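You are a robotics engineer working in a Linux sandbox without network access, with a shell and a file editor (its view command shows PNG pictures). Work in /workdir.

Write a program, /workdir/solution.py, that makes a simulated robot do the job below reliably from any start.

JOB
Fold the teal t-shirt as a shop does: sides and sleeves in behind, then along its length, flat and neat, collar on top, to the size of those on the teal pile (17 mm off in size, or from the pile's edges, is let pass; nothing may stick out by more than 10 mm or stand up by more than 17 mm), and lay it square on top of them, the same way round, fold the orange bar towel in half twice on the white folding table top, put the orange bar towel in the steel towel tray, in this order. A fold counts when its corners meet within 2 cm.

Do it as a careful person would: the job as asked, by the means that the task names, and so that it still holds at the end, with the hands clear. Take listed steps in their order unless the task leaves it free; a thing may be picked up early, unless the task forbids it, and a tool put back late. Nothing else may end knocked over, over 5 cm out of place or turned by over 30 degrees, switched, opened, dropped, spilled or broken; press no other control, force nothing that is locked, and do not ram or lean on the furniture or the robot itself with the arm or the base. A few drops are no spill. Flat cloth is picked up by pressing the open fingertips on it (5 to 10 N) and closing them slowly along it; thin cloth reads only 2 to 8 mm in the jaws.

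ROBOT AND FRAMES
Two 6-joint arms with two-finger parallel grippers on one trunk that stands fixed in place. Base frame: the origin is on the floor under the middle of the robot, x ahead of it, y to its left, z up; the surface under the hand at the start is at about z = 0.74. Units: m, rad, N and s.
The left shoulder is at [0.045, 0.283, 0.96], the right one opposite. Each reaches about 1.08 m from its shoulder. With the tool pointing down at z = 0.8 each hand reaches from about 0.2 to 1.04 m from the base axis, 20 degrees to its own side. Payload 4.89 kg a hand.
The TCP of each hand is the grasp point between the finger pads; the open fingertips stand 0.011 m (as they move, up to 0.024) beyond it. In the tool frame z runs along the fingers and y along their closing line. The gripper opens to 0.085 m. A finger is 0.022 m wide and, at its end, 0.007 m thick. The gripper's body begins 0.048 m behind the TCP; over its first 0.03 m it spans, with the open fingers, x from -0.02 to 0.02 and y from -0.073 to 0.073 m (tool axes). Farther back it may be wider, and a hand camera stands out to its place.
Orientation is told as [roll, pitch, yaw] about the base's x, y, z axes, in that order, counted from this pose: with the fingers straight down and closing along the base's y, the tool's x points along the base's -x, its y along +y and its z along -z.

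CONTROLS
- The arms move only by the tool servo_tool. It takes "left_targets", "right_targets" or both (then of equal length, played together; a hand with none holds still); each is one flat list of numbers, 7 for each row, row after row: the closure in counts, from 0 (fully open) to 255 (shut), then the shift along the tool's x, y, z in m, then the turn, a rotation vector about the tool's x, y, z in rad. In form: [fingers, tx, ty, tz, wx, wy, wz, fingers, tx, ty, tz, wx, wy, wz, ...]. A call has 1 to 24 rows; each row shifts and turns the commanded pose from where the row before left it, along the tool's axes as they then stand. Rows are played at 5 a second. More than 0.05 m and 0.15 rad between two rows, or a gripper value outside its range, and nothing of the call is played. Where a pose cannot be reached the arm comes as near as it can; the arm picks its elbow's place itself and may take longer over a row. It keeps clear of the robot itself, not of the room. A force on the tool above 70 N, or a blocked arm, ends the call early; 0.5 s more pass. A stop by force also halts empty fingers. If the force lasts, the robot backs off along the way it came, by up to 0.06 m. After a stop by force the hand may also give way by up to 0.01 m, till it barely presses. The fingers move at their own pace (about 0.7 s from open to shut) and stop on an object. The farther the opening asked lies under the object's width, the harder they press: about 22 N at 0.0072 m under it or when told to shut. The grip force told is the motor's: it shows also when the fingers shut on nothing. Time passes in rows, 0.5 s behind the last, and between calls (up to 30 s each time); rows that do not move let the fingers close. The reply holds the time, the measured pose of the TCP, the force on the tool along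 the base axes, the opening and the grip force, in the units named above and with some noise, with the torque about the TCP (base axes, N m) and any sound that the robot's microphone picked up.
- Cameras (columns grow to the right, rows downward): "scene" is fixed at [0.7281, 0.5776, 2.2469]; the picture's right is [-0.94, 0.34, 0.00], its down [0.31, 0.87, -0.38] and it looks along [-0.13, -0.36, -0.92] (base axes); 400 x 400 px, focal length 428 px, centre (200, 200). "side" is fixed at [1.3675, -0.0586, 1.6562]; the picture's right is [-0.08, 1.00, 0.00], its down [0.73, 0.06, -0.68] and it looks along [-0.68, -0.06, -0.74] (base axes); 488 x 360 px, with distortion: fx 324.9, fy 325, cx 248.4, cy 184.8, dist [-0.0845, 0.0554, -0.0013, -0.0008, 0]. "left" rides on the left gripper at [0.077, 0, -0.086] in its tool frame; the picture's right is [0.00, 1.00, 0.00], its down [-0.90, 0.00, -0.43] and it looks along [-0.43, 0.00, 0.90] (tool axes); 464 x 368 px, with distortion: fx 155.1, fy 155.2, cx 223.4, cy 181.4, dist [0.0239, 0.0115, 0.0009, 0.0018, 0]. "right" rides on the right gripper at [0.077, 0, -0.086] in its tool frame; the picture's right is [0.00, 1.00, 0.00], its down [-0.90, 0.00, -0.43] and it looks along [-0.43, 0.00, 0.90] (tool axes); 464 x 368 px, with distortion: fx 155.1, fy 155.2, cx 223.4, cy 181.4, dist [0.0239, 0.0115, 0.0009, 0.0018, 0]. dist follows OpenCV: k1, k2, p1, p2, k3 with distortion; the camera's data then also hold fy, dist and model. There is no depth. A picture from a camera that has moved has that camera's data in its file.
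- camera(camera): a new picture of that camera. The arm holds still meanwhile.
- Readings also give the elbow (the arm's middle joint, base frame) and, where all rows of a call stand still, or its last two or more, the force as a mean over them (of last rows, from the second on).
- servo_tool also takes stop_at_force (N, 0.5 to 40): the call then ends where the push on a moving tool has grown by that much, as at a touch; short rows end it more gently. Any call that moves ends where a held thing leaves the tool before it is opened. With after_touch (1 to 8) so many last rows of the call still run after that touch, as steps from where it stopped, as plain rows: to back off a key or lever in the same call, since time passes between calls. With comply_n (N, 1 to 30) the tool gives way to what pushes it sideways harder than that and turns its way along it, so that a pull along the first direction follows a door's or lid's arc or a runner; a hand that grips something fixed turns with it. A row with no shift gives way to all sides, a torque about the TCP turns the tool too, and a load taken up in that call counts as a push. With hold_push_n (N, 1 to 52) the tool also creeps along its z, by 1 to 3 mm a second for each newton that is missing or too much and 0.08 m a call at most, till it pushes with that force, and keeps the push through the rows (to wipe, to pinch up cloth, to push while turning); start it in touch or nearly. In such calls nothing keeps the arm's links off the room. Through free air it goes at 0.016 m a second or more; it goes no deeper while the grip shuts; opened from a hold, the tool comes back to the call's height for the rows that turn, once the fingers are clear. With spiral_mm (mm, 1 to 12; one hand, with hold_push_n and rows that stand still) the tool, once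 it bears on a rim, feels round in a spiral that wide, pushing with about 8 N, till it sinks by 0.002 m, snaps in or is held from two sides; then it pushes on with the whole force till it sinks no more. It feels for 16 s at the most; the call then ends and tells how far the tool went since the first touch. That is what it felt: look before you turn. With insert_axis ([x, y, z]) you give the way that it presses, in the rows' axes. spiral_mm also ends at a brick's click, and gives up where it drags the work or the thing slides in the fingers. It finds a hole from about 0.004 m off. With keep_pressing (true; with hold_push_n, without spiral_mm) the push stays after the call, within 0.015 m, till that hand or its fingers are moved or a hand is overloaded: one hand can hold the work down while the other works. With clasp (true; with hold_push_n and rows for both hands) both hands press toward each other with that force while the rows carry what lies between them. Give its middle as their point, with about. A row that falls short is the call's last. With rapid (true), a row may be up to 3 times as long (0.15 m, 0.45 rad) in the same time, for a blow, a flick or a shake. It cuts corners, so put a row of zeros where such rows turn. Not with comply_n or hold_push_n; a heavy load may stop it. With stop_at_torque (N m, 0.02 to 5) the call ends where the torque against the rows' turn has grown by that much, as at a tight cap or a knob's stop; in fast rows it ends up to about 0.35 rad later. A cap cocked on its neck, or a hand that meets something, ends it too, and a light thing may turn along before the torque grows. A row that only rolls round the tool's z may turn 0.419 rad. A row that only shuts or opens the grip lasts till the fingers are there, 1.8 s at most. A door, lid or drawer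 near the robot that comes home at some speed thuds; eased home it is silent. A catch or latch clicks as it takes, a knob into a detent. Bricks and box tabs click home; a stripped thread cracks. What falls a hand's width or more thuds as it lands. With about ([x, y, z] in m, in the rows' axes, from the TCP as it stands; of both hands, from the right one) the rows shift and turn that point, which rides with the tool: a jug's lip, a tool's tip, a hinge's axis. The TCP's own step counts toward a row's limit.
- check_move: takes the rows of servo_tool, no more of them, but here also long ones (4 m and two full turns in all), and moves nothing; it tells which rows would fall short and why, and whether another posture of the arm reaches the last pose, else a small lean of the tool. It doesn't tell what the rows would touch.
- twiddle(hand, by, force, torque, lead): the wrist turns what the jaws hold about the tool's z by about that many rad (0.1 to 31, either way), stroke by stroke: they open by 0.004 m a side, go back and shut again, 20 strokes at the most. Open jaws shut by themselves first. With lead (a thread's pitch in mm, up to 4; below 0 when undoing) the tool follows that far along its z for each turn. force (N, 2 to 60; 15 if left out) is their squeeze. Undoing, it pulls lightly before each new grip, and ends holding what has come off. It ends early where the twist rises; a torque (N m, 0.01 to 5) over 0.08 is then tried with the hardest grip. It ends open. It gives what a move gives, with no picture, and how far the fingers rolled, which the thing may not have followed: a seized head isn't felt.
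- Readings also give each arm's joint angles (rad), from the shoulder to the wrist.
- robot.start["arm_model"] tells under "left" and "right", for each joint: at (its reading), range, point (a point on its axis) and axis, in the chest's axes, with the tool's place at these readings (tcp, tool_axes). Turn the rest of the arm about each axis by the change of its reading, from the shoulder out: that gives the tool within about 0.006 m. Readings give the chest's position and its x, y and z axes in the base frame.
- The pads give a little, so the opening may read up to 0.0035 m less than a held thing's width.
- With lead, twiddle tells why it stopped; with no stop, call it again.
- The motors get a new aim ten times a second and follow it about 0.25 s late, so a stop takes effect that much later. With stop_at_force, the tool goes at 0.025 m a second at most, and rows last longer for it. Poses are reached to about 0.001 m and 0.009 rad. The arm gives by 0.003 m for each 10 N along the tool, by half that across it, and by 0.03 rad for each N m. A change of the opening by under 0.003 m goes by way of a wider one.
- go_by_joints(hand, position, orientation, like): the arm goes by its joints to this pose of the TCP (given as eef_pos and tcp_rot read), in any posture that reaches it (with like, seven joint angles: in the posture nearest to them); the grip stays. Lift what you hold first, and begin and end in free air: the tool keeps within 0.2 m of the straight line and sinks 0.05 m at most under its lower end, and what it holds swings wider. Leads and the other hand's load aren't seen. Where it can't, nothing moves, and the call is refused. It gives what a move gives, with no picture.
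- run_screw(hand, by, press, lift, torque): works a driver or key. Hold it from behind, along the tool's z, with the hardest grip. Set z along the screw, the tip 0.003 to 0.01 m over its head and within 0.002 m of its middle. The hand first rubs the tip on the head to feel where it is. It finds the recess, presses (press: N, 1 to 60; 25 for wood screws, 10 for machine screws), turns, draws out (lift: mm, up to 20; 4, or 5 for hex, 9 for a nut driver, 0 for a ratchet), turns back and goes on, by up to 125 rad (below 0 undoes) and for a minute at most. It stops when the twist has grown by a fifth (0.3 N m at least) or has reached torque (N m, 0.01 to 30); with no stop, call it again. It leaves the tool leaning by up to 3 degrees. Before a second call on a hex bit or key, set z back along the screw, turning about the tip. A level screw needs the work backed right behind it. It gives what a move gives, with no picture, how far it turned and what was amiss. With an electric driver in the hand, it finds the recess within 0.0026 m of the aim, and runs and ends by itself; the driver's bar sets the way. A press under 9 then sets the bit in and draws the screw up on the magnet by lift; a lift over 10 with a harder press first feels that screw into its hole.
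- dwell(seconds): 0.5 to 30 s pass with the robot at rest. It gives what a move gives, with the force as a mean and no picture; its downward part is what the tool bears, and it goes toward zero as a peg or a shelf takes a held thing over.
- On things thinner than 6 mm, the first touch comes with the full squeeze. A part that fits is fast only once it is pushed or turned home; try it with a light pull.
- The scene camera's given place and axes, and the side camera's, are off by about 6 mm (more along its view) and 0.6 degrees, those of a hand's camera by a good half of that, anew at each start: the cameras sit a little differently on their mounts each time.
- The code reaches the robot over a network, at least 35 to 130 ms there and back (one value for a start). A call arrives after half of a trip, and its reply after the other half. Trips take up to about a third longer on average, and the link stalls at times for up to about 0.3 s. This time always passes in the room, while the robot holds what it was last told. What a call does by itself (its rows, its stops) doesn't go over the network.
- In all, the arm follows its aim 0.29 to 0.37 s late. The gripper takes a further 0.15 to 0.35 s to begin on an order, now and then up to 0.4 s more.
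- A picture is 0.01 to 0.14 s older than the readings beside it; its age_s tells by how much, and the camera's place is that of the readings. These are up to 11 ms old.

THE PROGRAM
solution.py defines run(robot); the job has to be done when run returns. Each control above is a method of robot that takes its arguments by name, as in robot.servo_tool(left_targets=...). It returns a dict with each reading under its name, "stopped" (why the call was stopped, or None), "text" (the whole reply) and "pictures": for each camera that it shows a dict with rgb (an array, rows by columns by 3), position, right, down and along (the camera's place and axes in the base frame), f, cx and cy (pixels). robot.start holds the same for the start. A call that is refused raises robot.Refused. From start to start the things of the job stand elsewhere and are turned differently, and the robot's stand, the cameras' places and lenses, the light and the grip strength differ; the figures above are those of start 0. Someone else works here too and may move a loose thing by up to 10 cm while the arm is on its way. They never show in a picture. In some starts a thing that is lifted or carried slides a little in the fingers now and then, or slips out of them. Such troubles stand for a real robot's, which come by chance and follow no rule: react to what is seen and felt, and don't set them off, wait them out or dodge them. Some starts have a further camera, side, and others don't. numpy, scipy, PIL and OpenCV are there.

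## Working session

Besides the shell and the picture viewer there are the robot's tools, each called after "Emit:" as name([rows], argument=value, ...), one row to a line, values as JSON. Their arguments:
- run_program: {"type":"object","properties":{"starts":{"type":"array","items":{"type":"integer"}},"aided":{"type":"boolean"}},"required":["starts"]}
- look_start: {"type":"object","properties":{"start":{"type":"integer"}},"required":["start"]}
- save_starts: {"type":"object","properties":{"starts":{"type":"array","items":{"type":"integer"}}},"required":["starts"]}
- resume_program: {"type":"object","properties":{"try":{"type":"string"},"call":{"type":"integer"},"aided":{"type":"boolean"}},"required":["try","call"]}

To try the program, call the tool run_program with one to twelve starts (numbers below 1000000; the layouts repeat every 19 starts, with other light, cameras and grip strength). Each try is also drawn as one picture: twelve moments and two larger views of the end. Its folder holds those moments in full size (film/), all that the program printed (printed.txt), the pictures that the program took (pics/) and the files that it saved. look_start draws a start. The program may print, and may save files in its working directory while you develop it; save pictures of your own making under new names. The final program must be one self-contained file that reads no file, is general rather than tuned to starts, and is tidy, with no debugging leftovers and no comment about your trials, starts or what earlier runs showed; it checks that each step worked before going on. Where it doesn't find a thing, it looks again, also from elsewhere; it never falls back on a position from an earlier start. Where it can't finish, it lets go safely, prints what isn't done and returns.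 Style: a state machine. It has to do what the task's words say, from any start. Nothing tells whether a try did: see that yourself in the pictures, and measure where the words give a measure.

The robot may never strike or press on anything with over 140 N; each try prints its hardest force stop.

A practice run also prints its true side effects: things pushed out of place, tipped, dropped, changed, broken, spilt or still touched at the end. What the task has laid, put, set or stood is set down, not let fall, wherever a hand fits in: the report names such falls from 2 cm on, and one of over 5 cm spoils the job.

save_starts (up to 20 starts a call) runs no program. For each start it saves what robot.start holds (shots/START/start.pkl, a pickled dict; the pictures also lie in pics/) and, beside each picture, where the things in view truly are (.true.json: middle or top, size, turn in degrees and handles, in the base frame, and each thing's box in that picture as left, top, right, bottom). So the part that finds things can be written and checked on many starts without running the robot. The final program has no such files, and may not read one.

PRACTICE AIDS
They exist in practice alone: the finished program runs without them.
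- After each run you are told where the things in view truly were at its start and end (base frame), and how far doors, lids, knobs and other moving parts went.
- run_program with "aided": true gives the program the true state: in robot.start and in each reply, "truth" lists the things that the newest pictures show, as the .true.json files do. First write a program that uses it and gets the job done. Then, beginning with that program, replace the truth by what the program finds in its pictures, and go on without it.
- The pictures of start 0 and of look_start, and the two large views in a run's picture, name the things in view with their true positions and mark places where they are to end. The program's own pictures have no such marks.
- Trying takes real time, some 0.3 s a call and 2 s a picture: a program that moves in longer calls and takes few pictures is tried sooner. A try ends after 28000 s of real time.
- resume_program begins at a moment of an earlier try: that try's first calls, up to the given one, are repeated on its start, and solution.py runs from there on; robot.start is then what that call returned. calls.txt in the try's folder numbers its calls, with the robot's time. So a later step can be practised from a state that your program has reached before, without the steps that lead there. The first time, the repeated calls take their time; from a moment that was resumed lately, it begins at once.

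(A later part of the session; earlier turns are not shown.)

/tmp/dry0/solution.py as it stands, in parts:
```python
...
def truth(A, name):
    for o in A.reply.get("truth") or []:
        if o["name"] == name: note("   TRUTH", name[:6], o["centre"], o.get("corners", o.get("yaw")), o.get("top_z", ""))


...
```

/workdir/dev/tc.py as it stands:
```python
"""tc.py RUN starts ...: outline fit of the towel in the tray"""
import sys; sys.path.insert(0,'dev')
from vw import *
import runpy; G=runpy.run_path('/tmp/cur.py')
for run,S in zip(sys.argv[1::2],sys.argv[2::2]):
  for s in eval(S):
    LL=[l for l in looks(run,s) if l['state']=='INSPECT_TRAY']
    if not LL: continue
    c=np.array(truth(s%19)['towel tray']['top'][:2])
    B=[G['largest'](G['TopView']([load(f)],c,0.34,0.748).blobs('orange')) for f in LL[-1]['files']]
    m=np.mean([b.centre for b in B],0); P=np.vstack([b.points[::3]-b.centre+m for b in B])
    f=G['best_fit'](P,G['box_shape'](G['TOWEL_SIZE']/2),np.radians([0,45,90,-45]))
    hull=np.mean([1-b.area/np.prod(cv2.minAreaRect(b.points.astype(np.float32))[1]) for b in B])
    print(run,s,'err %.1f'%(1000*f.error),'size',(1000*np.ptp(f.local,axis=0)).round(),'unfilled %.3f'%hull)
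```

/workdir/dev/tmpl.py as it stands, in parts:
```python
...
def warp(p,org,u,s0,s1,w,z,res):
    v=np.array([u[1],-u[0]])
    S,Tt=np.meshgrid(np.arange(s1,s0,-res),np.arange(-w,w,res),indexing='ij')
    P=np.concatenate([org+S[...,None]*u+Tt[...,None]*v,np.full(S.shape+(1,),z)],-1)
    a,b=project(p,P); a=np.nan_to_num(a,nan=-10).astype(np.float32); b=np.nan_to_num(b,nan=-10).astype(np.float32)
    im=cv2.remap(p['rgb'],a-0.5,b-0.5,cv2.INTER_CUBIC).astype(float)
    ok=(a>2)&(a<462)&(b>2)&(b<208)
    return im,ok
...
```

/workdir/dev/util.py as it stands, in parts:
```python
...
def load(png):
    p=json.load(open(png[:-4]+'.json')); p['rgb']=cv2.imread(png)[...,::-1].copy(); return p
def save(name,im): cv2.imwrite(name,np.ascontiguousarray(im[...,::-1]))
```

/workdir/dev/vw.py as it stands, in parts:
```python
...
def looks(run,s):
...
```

```bash
cd /workdir; cat dev/vision.py; sed -n 300,330p dev/job.py
```

```text
FLAT_SIDE = [(0, 0.1665), (0.261, 0.1665), (0.247, 0.202), (0.338, 0.259), (0.403, 0.148)]
FOLDED_SIDE = [(0, 0.085), (0.428, 0.085)]
NECK = [(0.436, 0.068), (0.448, 0.055), (0.436, 0.03), (0.432, 0)]
PILE_SHAPE = np.array([(-0.103, -0.079), (-0.086, -0.086), (0.069, -0.091), (0.087, -0.087), (0.107, -0.045), (0.096, 0),
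                       (0.107, 0.052), (0.088, 0.089), (0.072, 0.092), (-0.087, 0.084), (-0.104, 0.076), (-0.11, 0)])
PILE_SIZE = np.array([0.229, 0.189])
PILE_TOP = 0.782
TOWEL_SIZE = np.array([0.336, 0.258])
TRAY_RIM = np.array([0.223, 0.183])
RIM_TOP = 0.76
FINGER_ROW = 203
LETTER_STROKE = 0.006


def turning(angle):
    return np.array([direction(angle), leftward(direction(angle))]).T


def box_shape(size, middle=(0, 0)):
    return np.array([(1, -1), (1, 1), (-1, 1), (-1, -1)]) * size / 2 + middle


def shirt_shape(left, right):
    """The shirt's outline from the hem's middle, x toward the collar, given its left and right sides."""
    return np.vstack([np.array(right + NECK[:-1]) * (1, -1), (left + NECK)[::-1]])


def border_shapes(size, width):
    """Four bands along the sides of a box."""
    return [box_shape(size + (width - size) * axis, sign * size / 2 * axis) for axis in np.eye(2) for sign in (1, -1)]


def project(picture, points):
    d = points - np.asarray(picture["position"])
    depth = np.maximum(d @ np.asarray(picture["along"]), 1e-3)
    x, y = d @ np.asarray(picture["right"]) / depth, d @ np.asarray(picture["down"]) / depth
    k1, k2, p1, p2, k3 = picture["dist"] if picture.get("dist") is not None else np.zeros(5)
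    r2 = np.minimum(x * x + y * y, 9.0)
    gain = 1 + r2 * (k1 + r2 * (k2 + r2 * k3))
    x, y = x * gain + 2 * p1 * x * y + p2 * (r2 + 2 * x * x), y * gain + p1 * (r2 + 2 * y * y) + 2 * p2 * x * y
    return picture["f"] * x + picture["cx"] - 0.5, picture.get("fy", picture["f"]) * y + picture["cy"] - 0.5


class Place:
    """A point and a heading on the table."""

    def __init__(self, origin, angle):
        self.origin, self.angle = np.asarray(origin, float), angle
        self.along, self.across = turning(angle).T

    def point(self, along, across):
        return self.origin + along * self.along + across * self.across

    def to_base(self, points):
        return self.origin + points @ turning(self.angle).T

    def to_local(self, points):
        return (points - self.origin) @ turning(self.angle)

    def headings(self, step):
        """Headings round its own, so many degrees apart."""
        return self.angle + np.radians(np.arange(-30, 31, step))

    def halfway(self, place):
        return Place((self.origin + place.origin) / 2, heading(self.along + place.along))

    def agrees(self, place, within):
        return np.linalg.norm(self.origin - place.origin) < within and abs(wrap(self.angle - place.angle)) < 0.15


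class Blob:
    """The outline of a patch of colour in the base frame; its edge is the part that the view does not cut off."""

    def __init__(self, points, in_view=slice(None)):
        moments = cv2.moments(points.astype(np.float32))
        self.points, self.edge, self.area = points, points[in_view], moments["m00"]
        self.whole = len(self.edge) == len(points)
        self.centre = np.array([moments["m10"], moments["m01"]]) / moments["m00"]


def largest(blobs):
    return max(blobs, key=lambda blob: blob.area)


class TopView:
    """Hand pictures redrawn on a level plane, each point from the nearest camera, balanced so that the table is white."""

    def __init__(self, pictures, centre, half, z, pixel=0.001, blind=0):
        self.corner, self.pixel = np.asarray(centre) - half, pixel
        xs, ys = (np.arange(0, 2 * h, pixel) for h in np.broadcast_to(half, 2))
        grid = np.stack(np.broadcast_arrays(xs[None] + self.corner[0], ys[:, None] + self.corner[1], z), -1)
        self.rgb, nearest = np.zeros(grid.shape, np.float32), np.full(grid.shape[:2], np.inf)
        for picture in pictures:
            u, v = (np.clip(c, -9, 9999).astype(np.float32) for c in project(picture, grid))
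            seen = (u > 1) & (u < picture["rgb"].shape[1] - 2) & (v > 1) & (v < FINGER_ROW)
            seen &= np.abs(u - picture["cx"]) >= blind
            rgb = cv2.remap(np.ascontiguousarray(picture["rgb"]), u, v, cv2.INTER_CUBIC).astype(np.float32)
            sample = picture["rgb"][::4, ::4].reshape(-1, 3)
            darkest = sample.min(1)
            white = np.median(sample[darkest >= np.percentile(darkest, 85)], axis=0)
            distance = np.where(seen, np.linalg.norm(grid - picture["position"], axis=-1), np.inf)
            self.rgb[distance < nearest] = rgb[distance < nearest] / np.maximum(white, 1)
            nearest = np.minimum(nearest, distance)
        self.seen = np.isfinite(nearest)

    def area_of(self, polygon):
        corners = np.round((polygon - self.corner) / self.pixel).astype(np.int32)
        return cv2.fillPoly(np.zeros(self.seen.shape, np.uint8), [corners], 1) > 0

    def mask(self, colour):
        red, green, blue = np.moveaxis(self.rgb, -1, 0)
        more, less = (green, red) if colour == "teal" else (red, blue)
        tint = cv2.GaussianBlur((more - less) / (more + less + 0.08), (0, 0), 0.001 / self.pixel)
        strong = tint[tint > 0.17]
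        if strong.size * self.pixel ** 2 < 0.002:
            return np.zeros(tint.shape, np.uint8)
        mask = (tint > (0.32 if colour == "teal" else 0.4) * np.median(strong)).astype(np.uint8)
        mask = cv2.morphologyEx(mask, cv2.MORPH_CLOSE, np.ones((int(LETTER_STROKE / self.pixel) | 1,) * 2, np.uint8))
        return cv2.morphologyEx(mask, cv2.MORPH_OPEN, np.ones((3, 3), np.uint8))

    def blobs(self, colour, apart=None, within=None):
        """The patches of a colour that lie outside one polygon and inside another."""
        mask = self.mask(colour)
        if apart is not None:
            mask[self.area_of(apart)] = 0
        if within is not None:
            mask[~self.area_of(within)] = 0
        contours = cv2.findContours(mask, cv2.RETR_EXTERNAL, cv2.CHAIN_APPROX_NONE)[0]
        inside = cv2.erode(np.pad(self.seen[1:-1, 1:-1], 1).astype(np.uint8), np.ones((5, 5), np.uint8))
        return [Blob(self.corner + self.pixel * c[:, 0], inside[c[:, 0, 1], c[:, 0, 0]] > 0)
                for c in contours if cv2.contourArea(c) * self.pixel ** 2 > 0.003]

    def search(self, layers, angles):
        """Where polygons, moved and turned together, cover the most of their fields; and how well, from 0 to 1."""
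        reach = int(max(np.linalg.norm(polygon, axis=1).max() for _, polygon in layers) / self.pixel) + 2
        best, place = 0.0, None
        for angle in angles:
            score = 0
            for field, polygon in layers:
                corners = np.round(16 * (polygon @ turning(angle).T / self.pixel + reach)).astype(np.int32)
                stencil = cv2.fillPoly(np.zeros((2 * reach + 1,) * 2, np.float32), [corners], 1, shift=4)
                cover = cv2.filter2D(field.astype(np.float32), -1, stencil / stencil.sum(), borderType=cv2.BORDER_CONSTANT)
                score = score + np.log(np.maximum(cover, 0.02)) / len(layers)
            _, peak, _, at = cv2.minMaxLoc(score)
            if np.exp(peak) > best:
                best, place = np.exp(peak), Place(self.corner + self.pixel * np.array(at), angle)
        return place, best

    def find_pile(self, angles):
        """A teal box of the pile's size with a clear border; its heading is known but for a half turn."""
        teal = self.mask("teal")
        layers = [(teal, band) for band in border_shapes(PILE_SIZE - 0.045, 0.016)]
        layers += [(1 - teal, band) for band in border_shapes(PILE_SIZE + 0.008, 0.016)]
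        place, score = self.search(layers, angles)
        return place if score > 0.7 else None

    def fit_pile(self, angles):
        """The pile's top shirt, heading toward its collar."""
        box = self.find_pile(angles)
        blobs = self.blobs("teal", within=box.to_base(box_shape(PILE_SIZE + 0.025))) if box else []
        if not blobs:
            return None
        blob = largest(blobs)
        points = blob.centre + (blob.points - blob.centre) * np.sqrt(Blob(PILE_SHAPE).area / blob.area)
        return best_fit(points, PILE_SHAPE, (box.angle, box.angle + np.pi))

    def find_tray(self, angles):
        """The dark line of the tray's rim."""
        cloth = cv2.dilate(self.mask("teal") | self.mask("orange"), np.ones((3, 3), np.uint8))
        grey = np.where(self.seen, self.rgb.mean(-1), 0).astype(np.float32)
        dark = cv2.morphologyEx(grey, cv2.MORPH_BLACKHAT, np.ones((int(0.026 / self.pixel) | 1,) * 2, np.uint8))
        dark = np.minimum(dark / 0.35, 1) * (1 - cloth) * self.seen
        place, score = self.search([(dark, band) for band in border_shapes(TRAY_RIM, 0.009)], angles)
        return place if score > 0.12 else None


class Fit(Place):
    """The place and heading at which a shape best matches outline points."""

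    def __init__(self, points, shape, angle, origin=None):
        sides = list(zip(shape, np.roll(shape, -1, 0)))
        runs = [np.linspace(a, b, int(np.linalg.norm(b - a) / 0.001) + 2) for a, b in sides]
        normals = np.vstack([np.tile(-leftward(unit(b - a)), (len(run), 1)) for (a, b), run in zip(sides, runs)])
        tree = cKDTree(np.vstack(runs))
        super().__init__(points.mean(0) - turning(angle) @ tree.data.mean(0) if origin is None else origin, angle)
        for _ in range(25):
            self.local = self.to_local(points)
            distance, nearest = tree.query(self.local)
            normal = normals[nearest]
            miss = ((self.local - tree.data[nearest]) * normal).sum(1)
            weight = 1 / np.hypot(1, distance / 0.006)
            slopes = np.column_stack([normal, self.local[:, 0] * normal[:, 1] - self.local[:, 1] * normal[:, 0]])
            step = np.linalg.lstsq(slopes * weight[:, None], miss * weight, rcond=None)[0]
            super().__init__(self.to_base(step[:2]), self.angle + step[2])
        self.error, self.typical = distance.mean(), np.median(distance)

    def edge(self, axis, near, span):
        """The line through the outline where its coordinate axis is about near, over a span of the other one."""
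        value, run = self.local[:, axis], self.local[:, 1 - axis]
        chosen = (np.abs(value - near) < 0.04) & (run > min(span)) & (run < max(span))
        if chosen.sum() < 10:
            raise Trouble("an edge is not where it should be")
        return np.poly1d(np.polyfit(run[chosen], value[chosen], 1))


def best_fit(points, shape, angles):
    return min((Fit(points, shape, angle) for angle in angles), key=lambda fit: fit.error)
    LIFT_PACKET = auto()
    LAY_SHIRT = auto()
    INSPECT_STACK = auto()
    PAT_STACK = auto()
    INSPECT_TOWEL = auto()
    SLIDE_TOWEL = auto()
    FOLD_TOWEL_ONCE = auto()
    FOLD_TOWEL_TWICE = auto()
    LIFT_TOWEL = auto()
    LAY_TOWEL = auto()
    INSPECT_TRAY = auto()
    RECOVER = auto()
    DONE = auto()


class Job:
    """The state machine: each state is the method of its name, and returns the next state."""

    def __init__(self, robot):
        self.arms, self.refused = Arms(robot), robot.Refused
        self.eyes, self.fingers = Eyes(self.arms), Fingers(self.arms)
        self.pile = self.tray = self.shirt = self.stack = self.towel = self.near = self.far = None
        self.look_at = self.look_height = self.towel_at = None
        self.folded_side, self.crease = 0, np.array([-1.0, 0.0])
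        self.shirt_laid = self.patted = self.towel_begun = self.towel_laid = False
        self.undone = {"shirt": "the shirt is not folded and on the pile", "folds": "the towel is not folded twice",
                       "tray": "the towel is not in the tray"}

    def work(self):
        state, visits = State.FIND_THINGS, Counter()
        while state is not State.DONE and visits[state] < (MOST_RECOVERIES if state is State.RECOVER else MOST_VISITS):
```

Emit:
run_program(starts=[885552,105339,533581,801178,906596,247050,649226,851677])

```text
start 885552: the program ran to its end; ended at 384 s after 156 calls; force stops 0; side effects: none; picture: runs/028_start885552/film.png
truly, at the start (base frame, m): teal t-shirt middle [0.689, 0.049, 0.742]; orange bar towel middle [0.773, -0.39, 0.741]; white folding table top top [0.62, 0.05, 0.74], turned 90.0 degrees; towel tray top [0.432, 0.435, 0.744], turned -90.0 degrees; folded teal t-shirt middle [0.741, 0.411, 0.771], turned 119.0 degrees; folded teal t-shirt middle [0.738, 0.423, 0.75], turned 116.0 degrees; steel towel tray middle [0.432, 0.435, 0.75], turned -90.0 degrees
truly, at the end (base frame, m): teal t-shirt middle [0.747, 0.41, 0.793]; orange bar towel middle [0.427, 0.431, 0.748]; white folding table top top [0.62, 0.05, 0.74], turned 90.0 degrees; towel tray top [0.432, 0.435, 0.744], turned -90.0 degrees; steel towel tray middle [0.432, 0.435, 0.75], turned -90.0 degrees; folded teal t-shirt middle [0.741, 0.411, 0.771], turned 119.0 degrees; folded teal t-shirt middle [0.738, 0.423, 0.75], turned 116.0 degrees
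Done.

start 105339: the program ran to its end; ended at 409 s after 160 calls; force stops 0; side effects: none; picture: runs/028_start105339/film.png
truly, at the start (base frame, m): teal t-shirt middle [0.689, 0.0, 0.742]; orange bar towel middle [0.756, -0.452, 0.741]; white folding table top top [0.62, 0.0, 0.74], turned 90.0 degrees; towel tray top [0.515, 0.42, 0.744], turned 166.0 degrees; folded teal t-shirt middle [0.818, 0.381, 0.771], turned 91.0 degrees; folded teal t-shirt middle [0.819, 0.389, 0.75], turned 88.0 degrees; steel towel tray middle [0.515, 0.42, 0.75], turned 166.0 degrees
truly, at the end (base frame, m): teal t-shirt middle [0.82, 0.377, 0.792]; orange bar towel middle [0.513, 0.417, 0.748]; white folding table top top [0.62, 0.0, 0.74], turned 90.0 degrees; towel tray top [0.515, 0.42, 0.744], turned 166.0 degrees; steel towel tray middle [0.515, 0.42, 0.75], turned 166.0 degrees
Done.

start 533581: the program ran to its end; ended at 380 s after 153 calls; force stops 0; side effects: none; picture: runs/028_start533581/film.png
truly, at the start (base frame, m): teal t-shirt middle [0.639, 0.1, 0.742]; orange bar towel middle [0.689, -0.357, 0.741]; white folding table top top [0.57, 0.1, 0.74], turned 90.0 degrees; towel tray top [0.428, 0.576, 0.744], turned 92.0 degrees; folded teal t-shirt middle [0.697, 0.438, 0.771], turned 79.0 degrees; folded teal t-shirt middle [0.7, 0.449, 0.75], turned 76.0 degrees
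truly, at the end (base frame, m): teal t-shirt middle [0.707, 0.436, 0.793]; orange bar towel middle [0.427, 0.572, 0.748]; white folding table top top [0.57, 0.1, 0.74], turned 90.0 degrees; towel tray top [0.428, 0.576, 0.744], turned 92.0 degrees; steel towel tray middle [0.428, 0.576, 0.75], turned 92.0 degrees; folded teal t-shirt middle [0.697, 0.438, 0.771], turned 79.0 degrees; folded teal t-shirt middle [0.7, 0.449, 0.75], turned 76.0 degrees
Done.

start 801178: the program ran to its end; ended at 403 s after 160 calls; force stops 0; side effects: none; picture: runs/028_start801178/film.png
truly, at the start (base frame, m): teal t-shirt middle [0.661, -0.05, 0.742]; orange bar towel middle [0.595, 0.401, 0.741]; white folding table top top [0.73, -0.05, 0.74], turned -90.0 degrees; towel tray top [0.915, -0.502, 0.744], turned -8.0 degrees; folded teal t-shirt middle [0.569, -0.418, 0.771], turned -104.0 degrees; folded teal t-shirt middle [0.565, -0.428, 0.75], turned -106.0 degrees
truly, at the end (base frame, m): teal t-shirt middle [0.562, -0.418, 0.793]; orange bar towel middle [0.915, -0.499, 0.748]; white folding table top top [0.73, -0.05, 0.74], turned -90.0 degrees; towel tray top [0.915, -0.502, 0.744], turned -8.0 degrees; folded teal t-shirt middle [0.569, -0.418, 0.771], turned -104.0 degrees; folded teal t-shirt middle [0.565, -0.428, 0.75], turned -106.0 degrees
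Done.

start 906596: the program ran to its end; ended at 406 s after 158 calls; force stops 0; side effects: none; picture: runs/028_start906596/film.png
truly, at the start (base frame, m): teal t-shirt middle [0.689, -0.05, 0.742]; orange bar towel middle [0.759, -0.492, 0.741]; white folding table top top [0.62, -0.05, 0.74], turned 90.0 degrees; towel tray top [0.499, 0.361, 0.744], turned -139.0 degrees; folded teal t-shirt middle [0.801, 0.272, 0.771], turned 87.0 degrees; steel towel tray middle [0.499, 0.361, 0.75], turned -139.0 degrees
truly, at the end (base frame, m): teal t-shirt middle [0.812, 0.267, 0.793]; orange bar towel middle [0.5, 0.353, 0.748]; white folding table top top [0.62, -0.05, 0.74], turned 90.0 degrees; towel tray top [0.499, 0.361, 0.744], turned -139.0 degrees; steel towel tray middle [0.499, 0.361, 0.75], turned -139.0 degrees
Done.

start 247050: the program ran to its end; ended at 396 s after 159 calls; force stops 0; side effects: none; picture: runs/028_start247050/film.png
truly, at the start (base frame, m): teal t-shirt middle [0.639, 0.049, 0.742]; orange bar towel middle [0.683, -0.429, 0.741]; white folding table top top [0.57, 0.05, 0.74], turned 90.0 degrees; towel tray top [0.419, 0.468, 0.744], turned 23.0 degrees; folded teal t-shirt middle [0.732, 0.397, 0.771], turned 88.0 degrees; folded teal t-shirt middle [0.733, 0.407, 0.75], turned 86.0 degrees; steel towel tray middle [0.419, 0.468, 0.75], turned 23.0 degrees
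truly, at the end (base frame, m): teal t-shirt middle [0.74, 0.393, 0.793]; orange bar towel middle [0.418, 0.467, 0.748]; white folding table top top [0.57, 0.05, 0.74], turned 90.0 degrees; towel tray top [0.419, 0.468, 0.744], turned 23.0 degrees; steel towel tray middle [0.419, 0.468, 0.75], turned 23.0 degrees; folded teal t-shirt middle [0.732, 0.397, 0.771], turned 88.0 degrees; folded teal t-shirt middle [0.733, 0.407, 0.75], turned 86.0 degrees
Done.

start 649226: the program ran to its end; ended at 421 s after 164 calls; force stops 0; side effects: none; picture: runs/028_start649226/film.png
truly, at the start (base frame, m): teal t-shirt middle [0.689, 0.0, 0.742]; orange bar towel middle [0.737, -0.471, 0.741]; white folding table top top [0.62, 0.0, 0.74], turned 90.0 degrees; towel tray top [0.554, 0.438, 0.744], turned -81.0 degrees; folded teal t-shirt middle [0.817, 0.343, 0.771], turned 89.0 degrees; steel towel tray middle [0.554, 0.438, 0.75], turned -81.0 degrees
truly, at the end (base frame, m): teal t-shirt middle [0.822, 0.341, 0.793]; orange bar towel middle [0.554, 0.434, 0.75]; white folding table top top [0.62, 0.0, 0.74], turned 90.0 degrees; towel tray top [0.554, 0.438, 0.744], turned -81.0 degrees; steel towel tray middle [0.554, 0.438, 0.75], turned -81.0 degrees
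Done.

start 851677: the program ran to its end; ended at 406 s after 161 calls; force stops 0; side effects: none; picture: runs/028_start851677/film.png
truly, at the start (base frame, m): teal t-shirt middle [0.739, -0.051, 0.742]; orange bar towel middle [0.784, -0.514, 0.741]; white folding table top top [0.67, -0.05, 0.74], turned 90.0 degrees; towel tray top [0.543, 0.374, 0.744], turned 8.0 degrees; steel towel tray middle [0.543, 0.374, 0.75], turned 8.0 degrees; folded teal t-shirt middle [0.834, 0.295, 0.771], turned 94.0 degrees; folded teal t-shirt middle [0.832, 0.301, 0.75], turned 92.0 degrees
truly, at the end (base frame, m): teal t-shirt middle [0.84, 0.293, 0.793]; orange bar towel middle [0.542, 0.37, 0.748]; white folding table top top [0.67, -0.05, 0.74], turned 90.0 degrees; towel tray top [0.543, 0.374, 0.744], turned 8.0 degrees; steel towel tray middle [0.543, 0.374, 0.75], turned 8.0 degrees
Done.
```

```bash
cd /workdir; L="[885552, 105339, 533581, 801178, 906596, 247050, 649226, 851677]"; python dev/sk.py 028 "$L"; python dev/tc.py 028 "$L"; python dev/vw.py 028 "$L" FOLD_TOWEL_TWICE:0:0:0.001,INSPECT_TRAY:-1:0:0.0011 8; cp dev/o.png dev/o_towel.png; python dev/vw.py 028 "$L" INSPECT_STACK:-1:0:0.0006 4; cat runs/028_*/printed.txt
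```

```text
028 885552 L 0 print x -0.1 y -4.1 cw -2.6 | collar  -98   86 w 184 c  -6| fold  -82   82 w 164 c  -0| len -114  120  234 
028 105339 L 3 print x  0.6 y -1.9 cw -0.8 | collar  -96   92 w 188 c  -2| fold  -85   81 w 167 c  -2| len -111  120  232 
028 533581 L 4 print x -1.9 y -8.6 cw -1.9 | collar  -91   96 w 187 c   3| fold  -82   82 w 165 c   0| len -116  117  232 
028 801178 L 5 print x  2.2 y -8.2 cw -2.9 | collar  -92  106 w 199 c   7| fold  -85   83 w 168 c  -1| len -119  119  238 
028 906596 L11 print x  1.8 y -9.6 cw -4.0 | collar  -94   84 w 178 c  -5| fold  -77   83 w 160 c   3| len -118  117  234 
028 247050 L12 print x -0.6 y-11.6 cw -2.4 | collar -101   89 w 190 c  -6| fold  -83   84 w 167 c   0| len -119  120  239 
028 649226 L15 print x  1.2 y -3.7 cw -4.8 | collar -103   92 w 195 c  -6| fold  -81   83 w 163 c   1| len -116  123  239 
028 851677 L 2 print x -3.0 y -1.6 cw -2.6 | collar  -90  104 w 193 c   7| fold  -81   80 w 161 c  -0| len -111  119  230 
028 885552 err 1.4 size [176. 134.] unfilled 0.049
028 105339 err 1.2 size [174. 134.] unfilled 0.042
028 533581 err 1.3 size [172. 129.] unfilled 0.042
028 801178 err 1.3 size [176. 134.] unfilled 0.041
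028 906596 err 1.2 size [172. 130.] unfilled 0.048
028 247050 err 2.2 size [177. 136.] unfilled 0.041
028 649226 err 2.3 size [184. 137.] unfilled 0.072
028 851677 err 1.4 size [169. 131.] unfilled 0.041
Done.
Done.
Done.
Done.
Done.
Done.
Done.
Done.
```

View /workdir/dev/o.png

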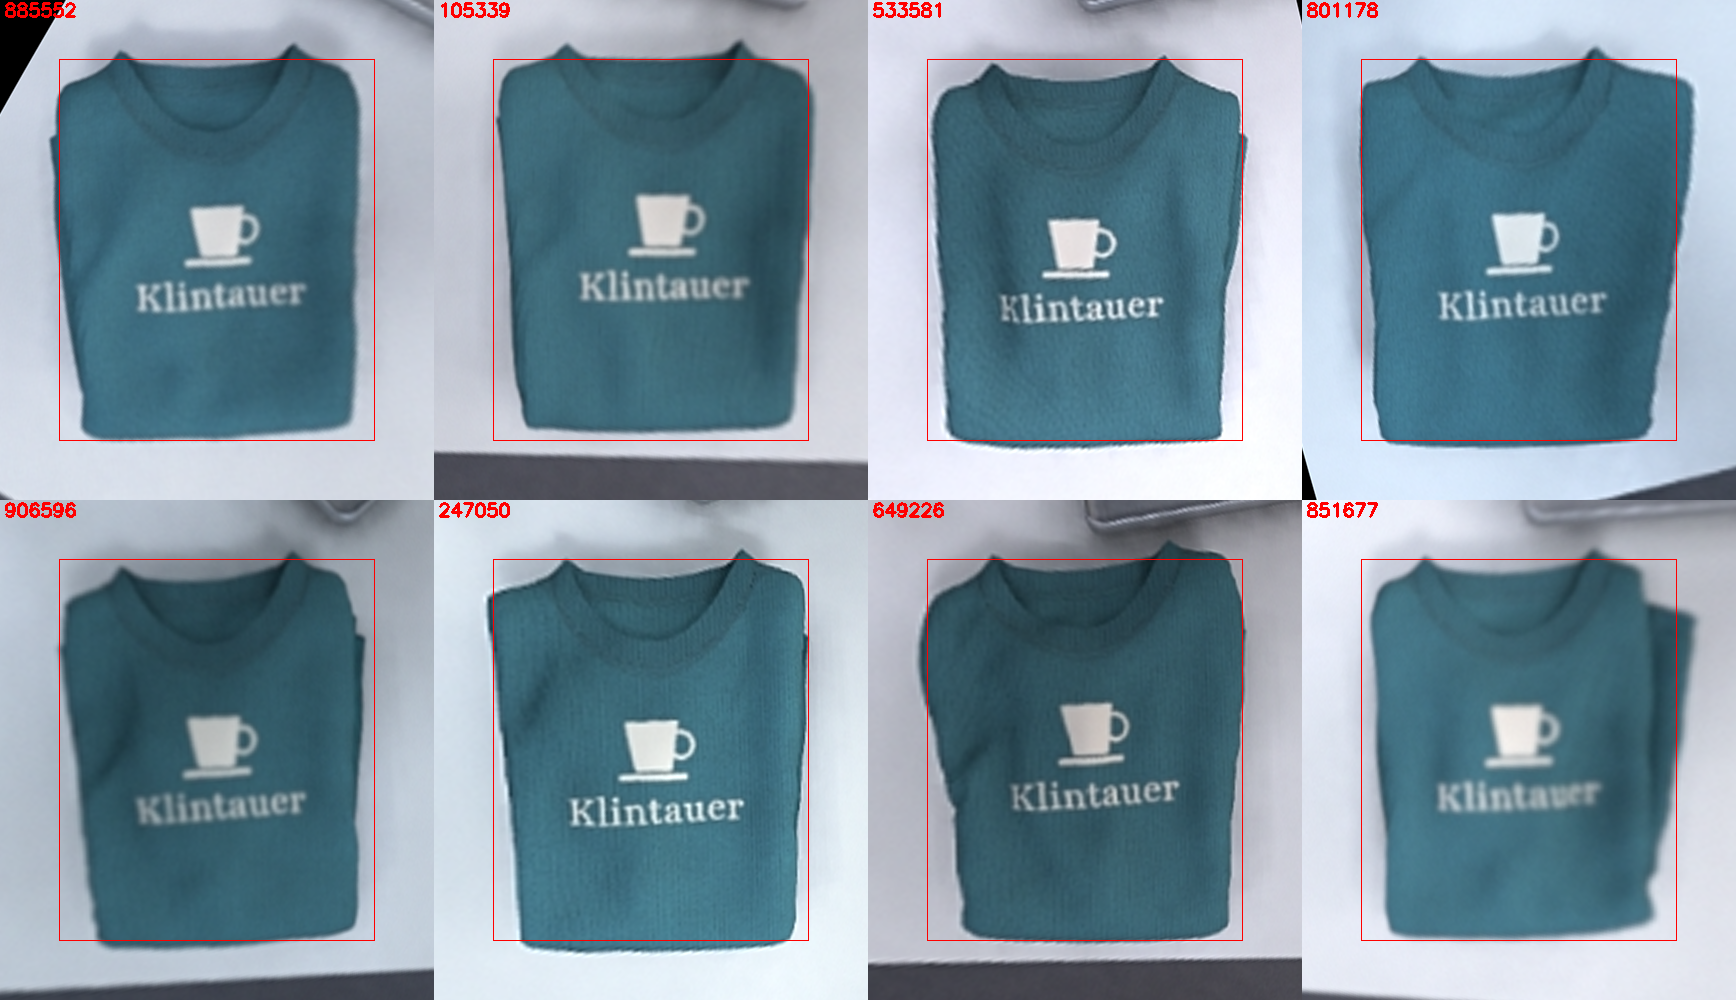

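View /workdir/dev/o_towel.png

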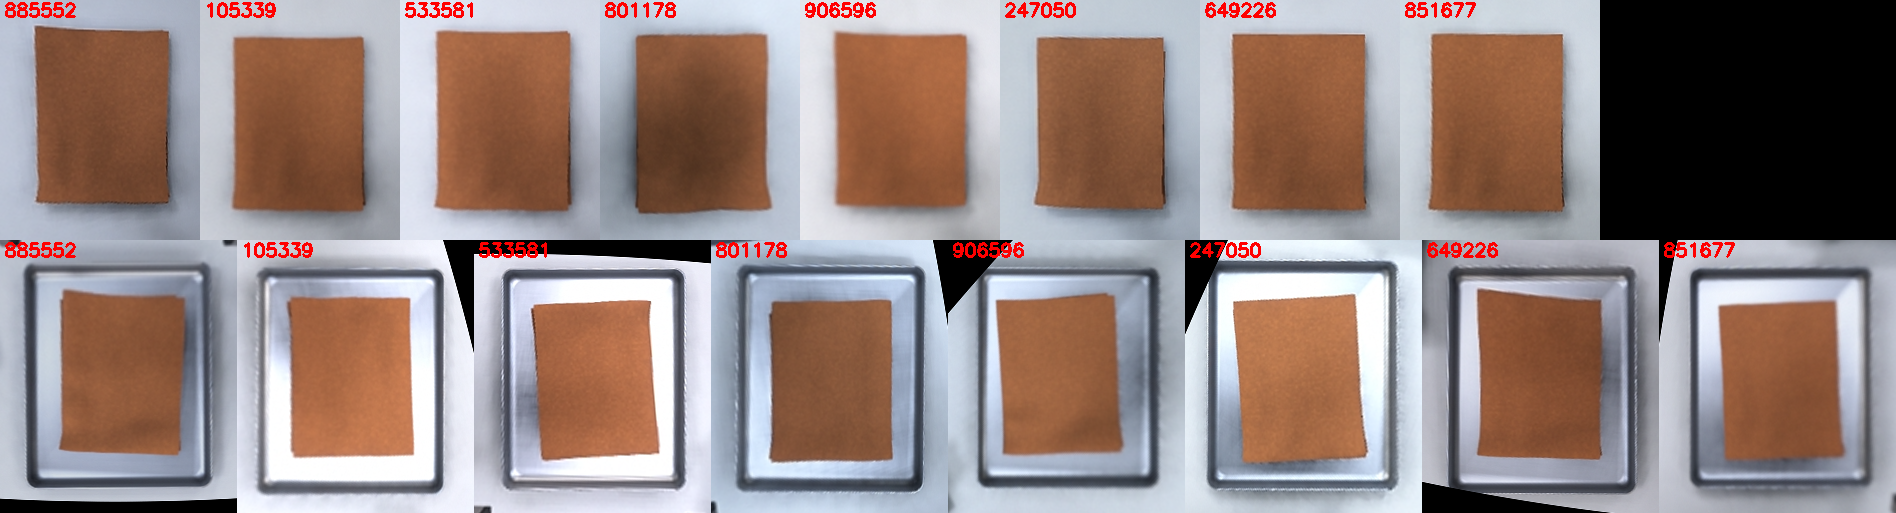

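```bash
cd /workdir; cat > dev/zoom.py <<'E'
import sys; sys.path.insert(0,'dev')
from vw import *
res=0.0002; rows=[]
cases=[('027',263043,1),('027',815877,1),('028',906596,1),('027',384467,1),('027',277104,-1),('027',219213,1),('028',851677,1)]
for j in (0,1):
    ims=[]
    for run,s,side in cases:
        p=truth(s%19)['folded teal t-shirt']; a=np.radians(p['yaw']+90); u=np.array([np.cos(a),np.sin(a)]); right=np.array([u[1],-u[0]])
        l=[l for l in looks(run,s) if l['state']=='INSPECT_STACK'][-1]
        im,_=warp(load(l['files'][j]),np.array(p['centre'][:2])+side*0.0945*right,u,0.02,0.12,0.027,0.792,res)
        im=np.ascontiguousarray((255*(im.clip(0,255)/255)**0.7).astype(np.uint8))
        for k in range(-2,3):
            x=int((0.027+0.01*k)/res); cv2.line(im,(x,0),(x,im.shape[0]),(255,0,0) if k==0 else (255,255,0),1)
        cv2.putText(im,str(s),(4,18),0,0.7,(255,0,0),2); ims.append(np.pad(im,((0,4),(0,4),(0,0))))
    rows.append(np.hstack(ims))
save('dev/o.png',np.vstack(rows))
E
python dev/zoom.py; ls runs/028_start801178/film | head -20; cmp solution.py dev/final_b.py && echo same
```

```text
00_0s.png
01_21s.png
02_49s.png
03_71s.png
04_96s.png
05_118s.png
06_155s.png
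07_185s.png
08_235s.png
09_283s.png
10_350s.png
11_403s.png
same
```

View /workdir/dev/o.png

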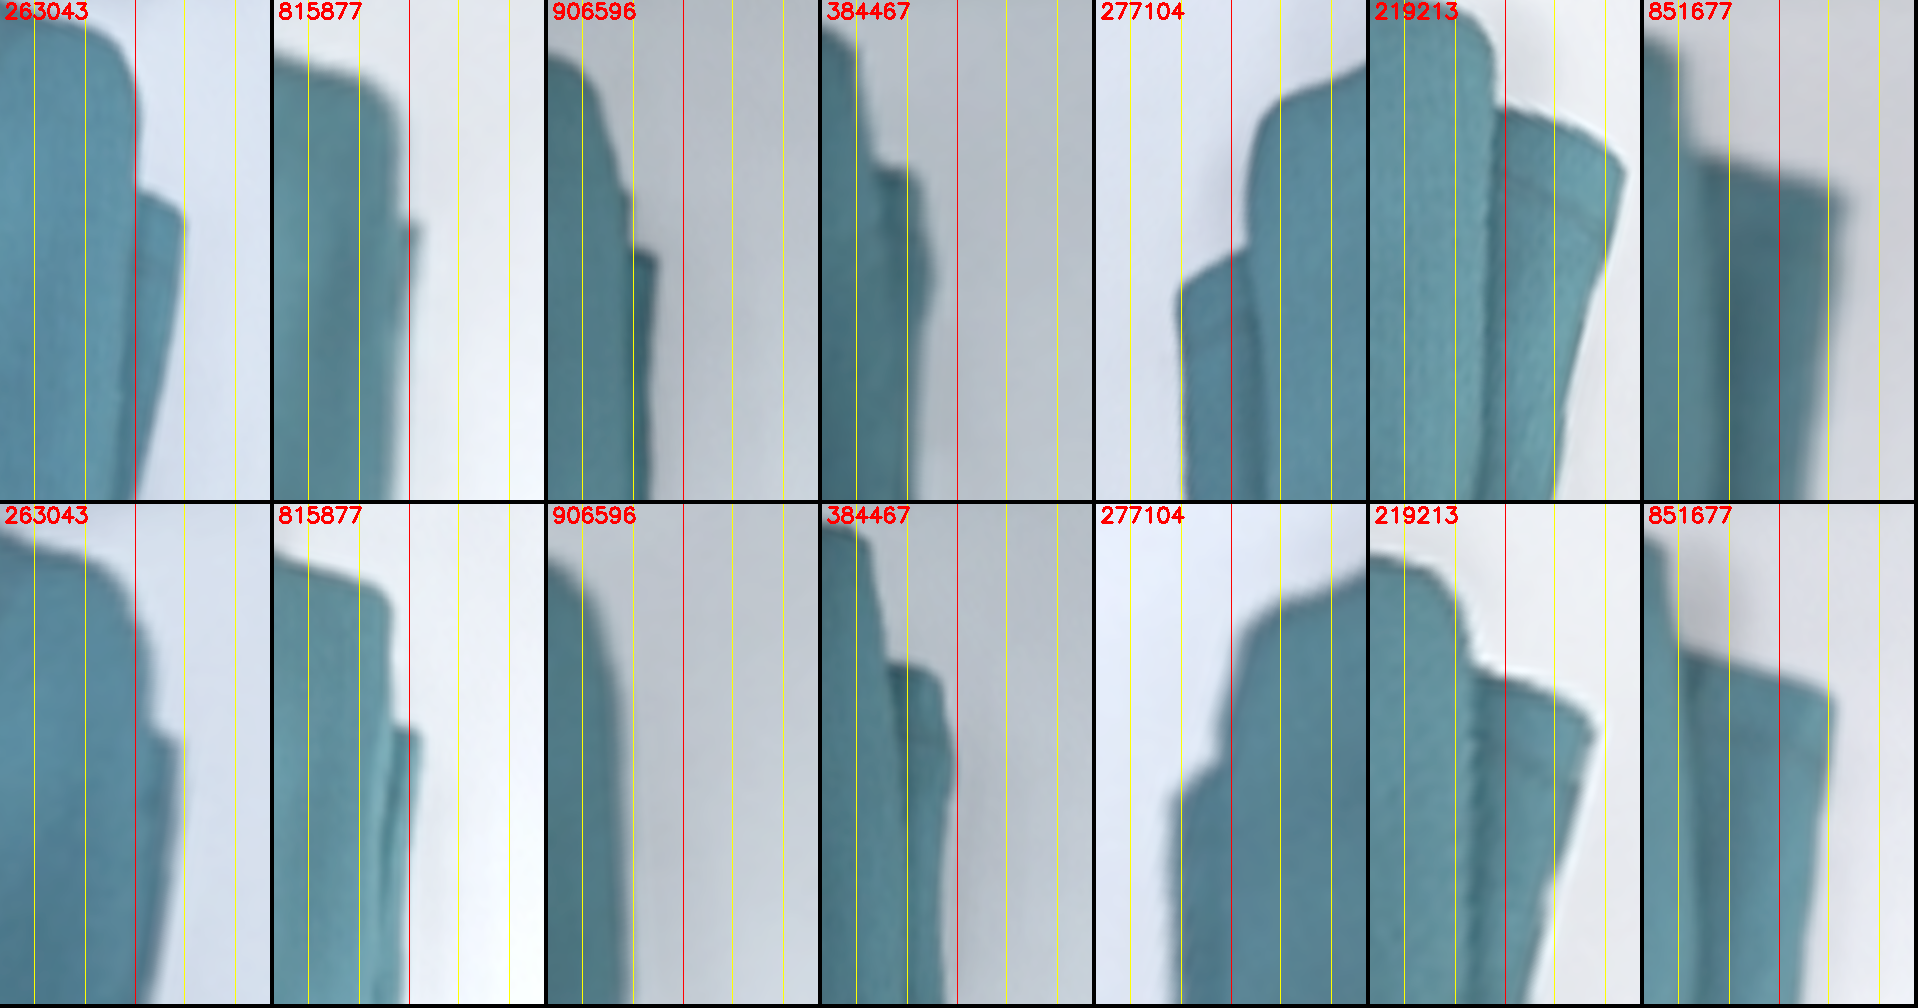

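View /workdir/runs/028_start649226/film.png

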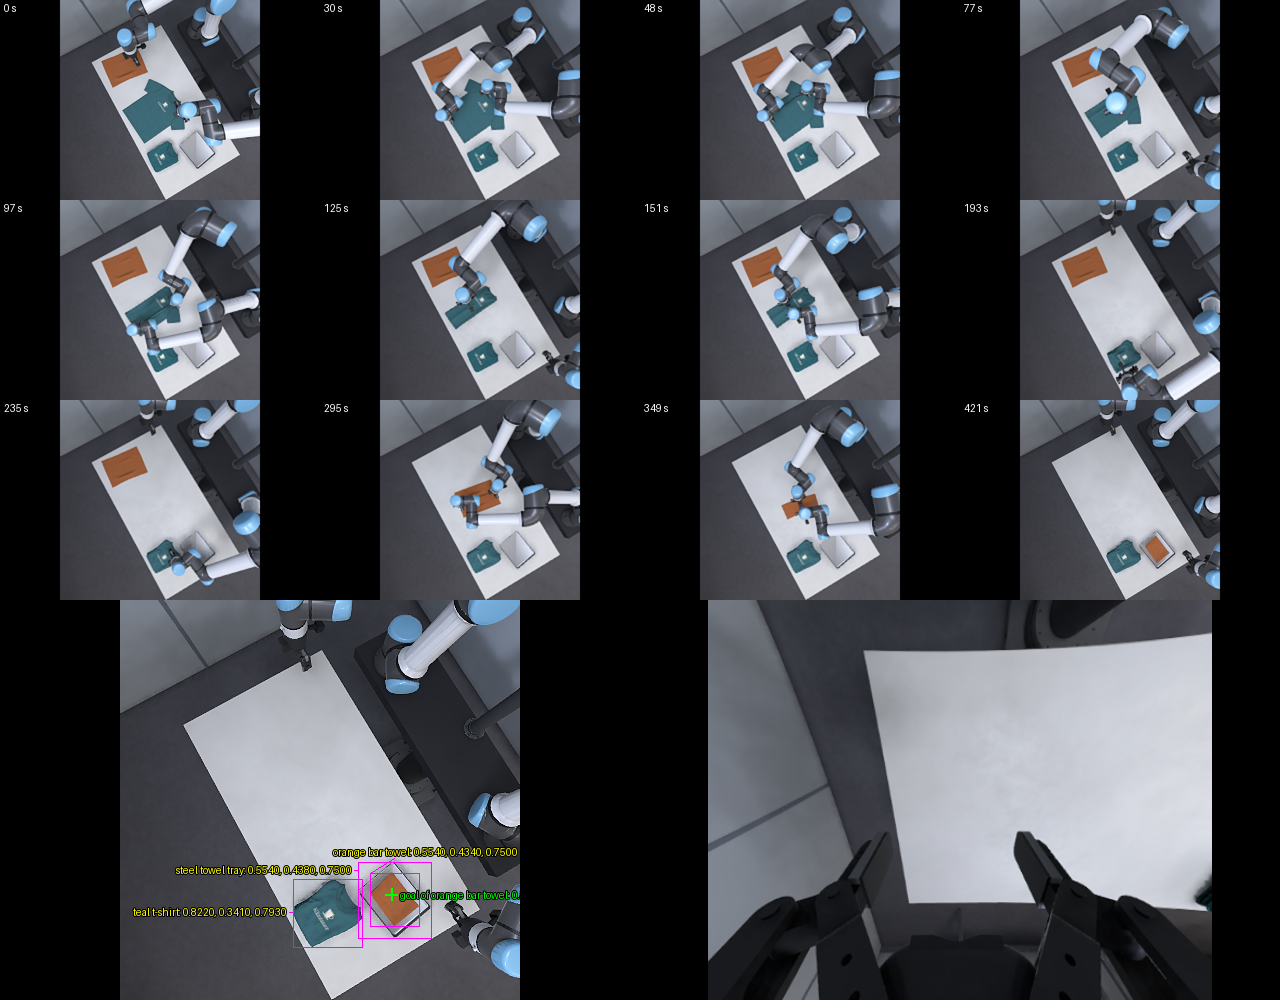

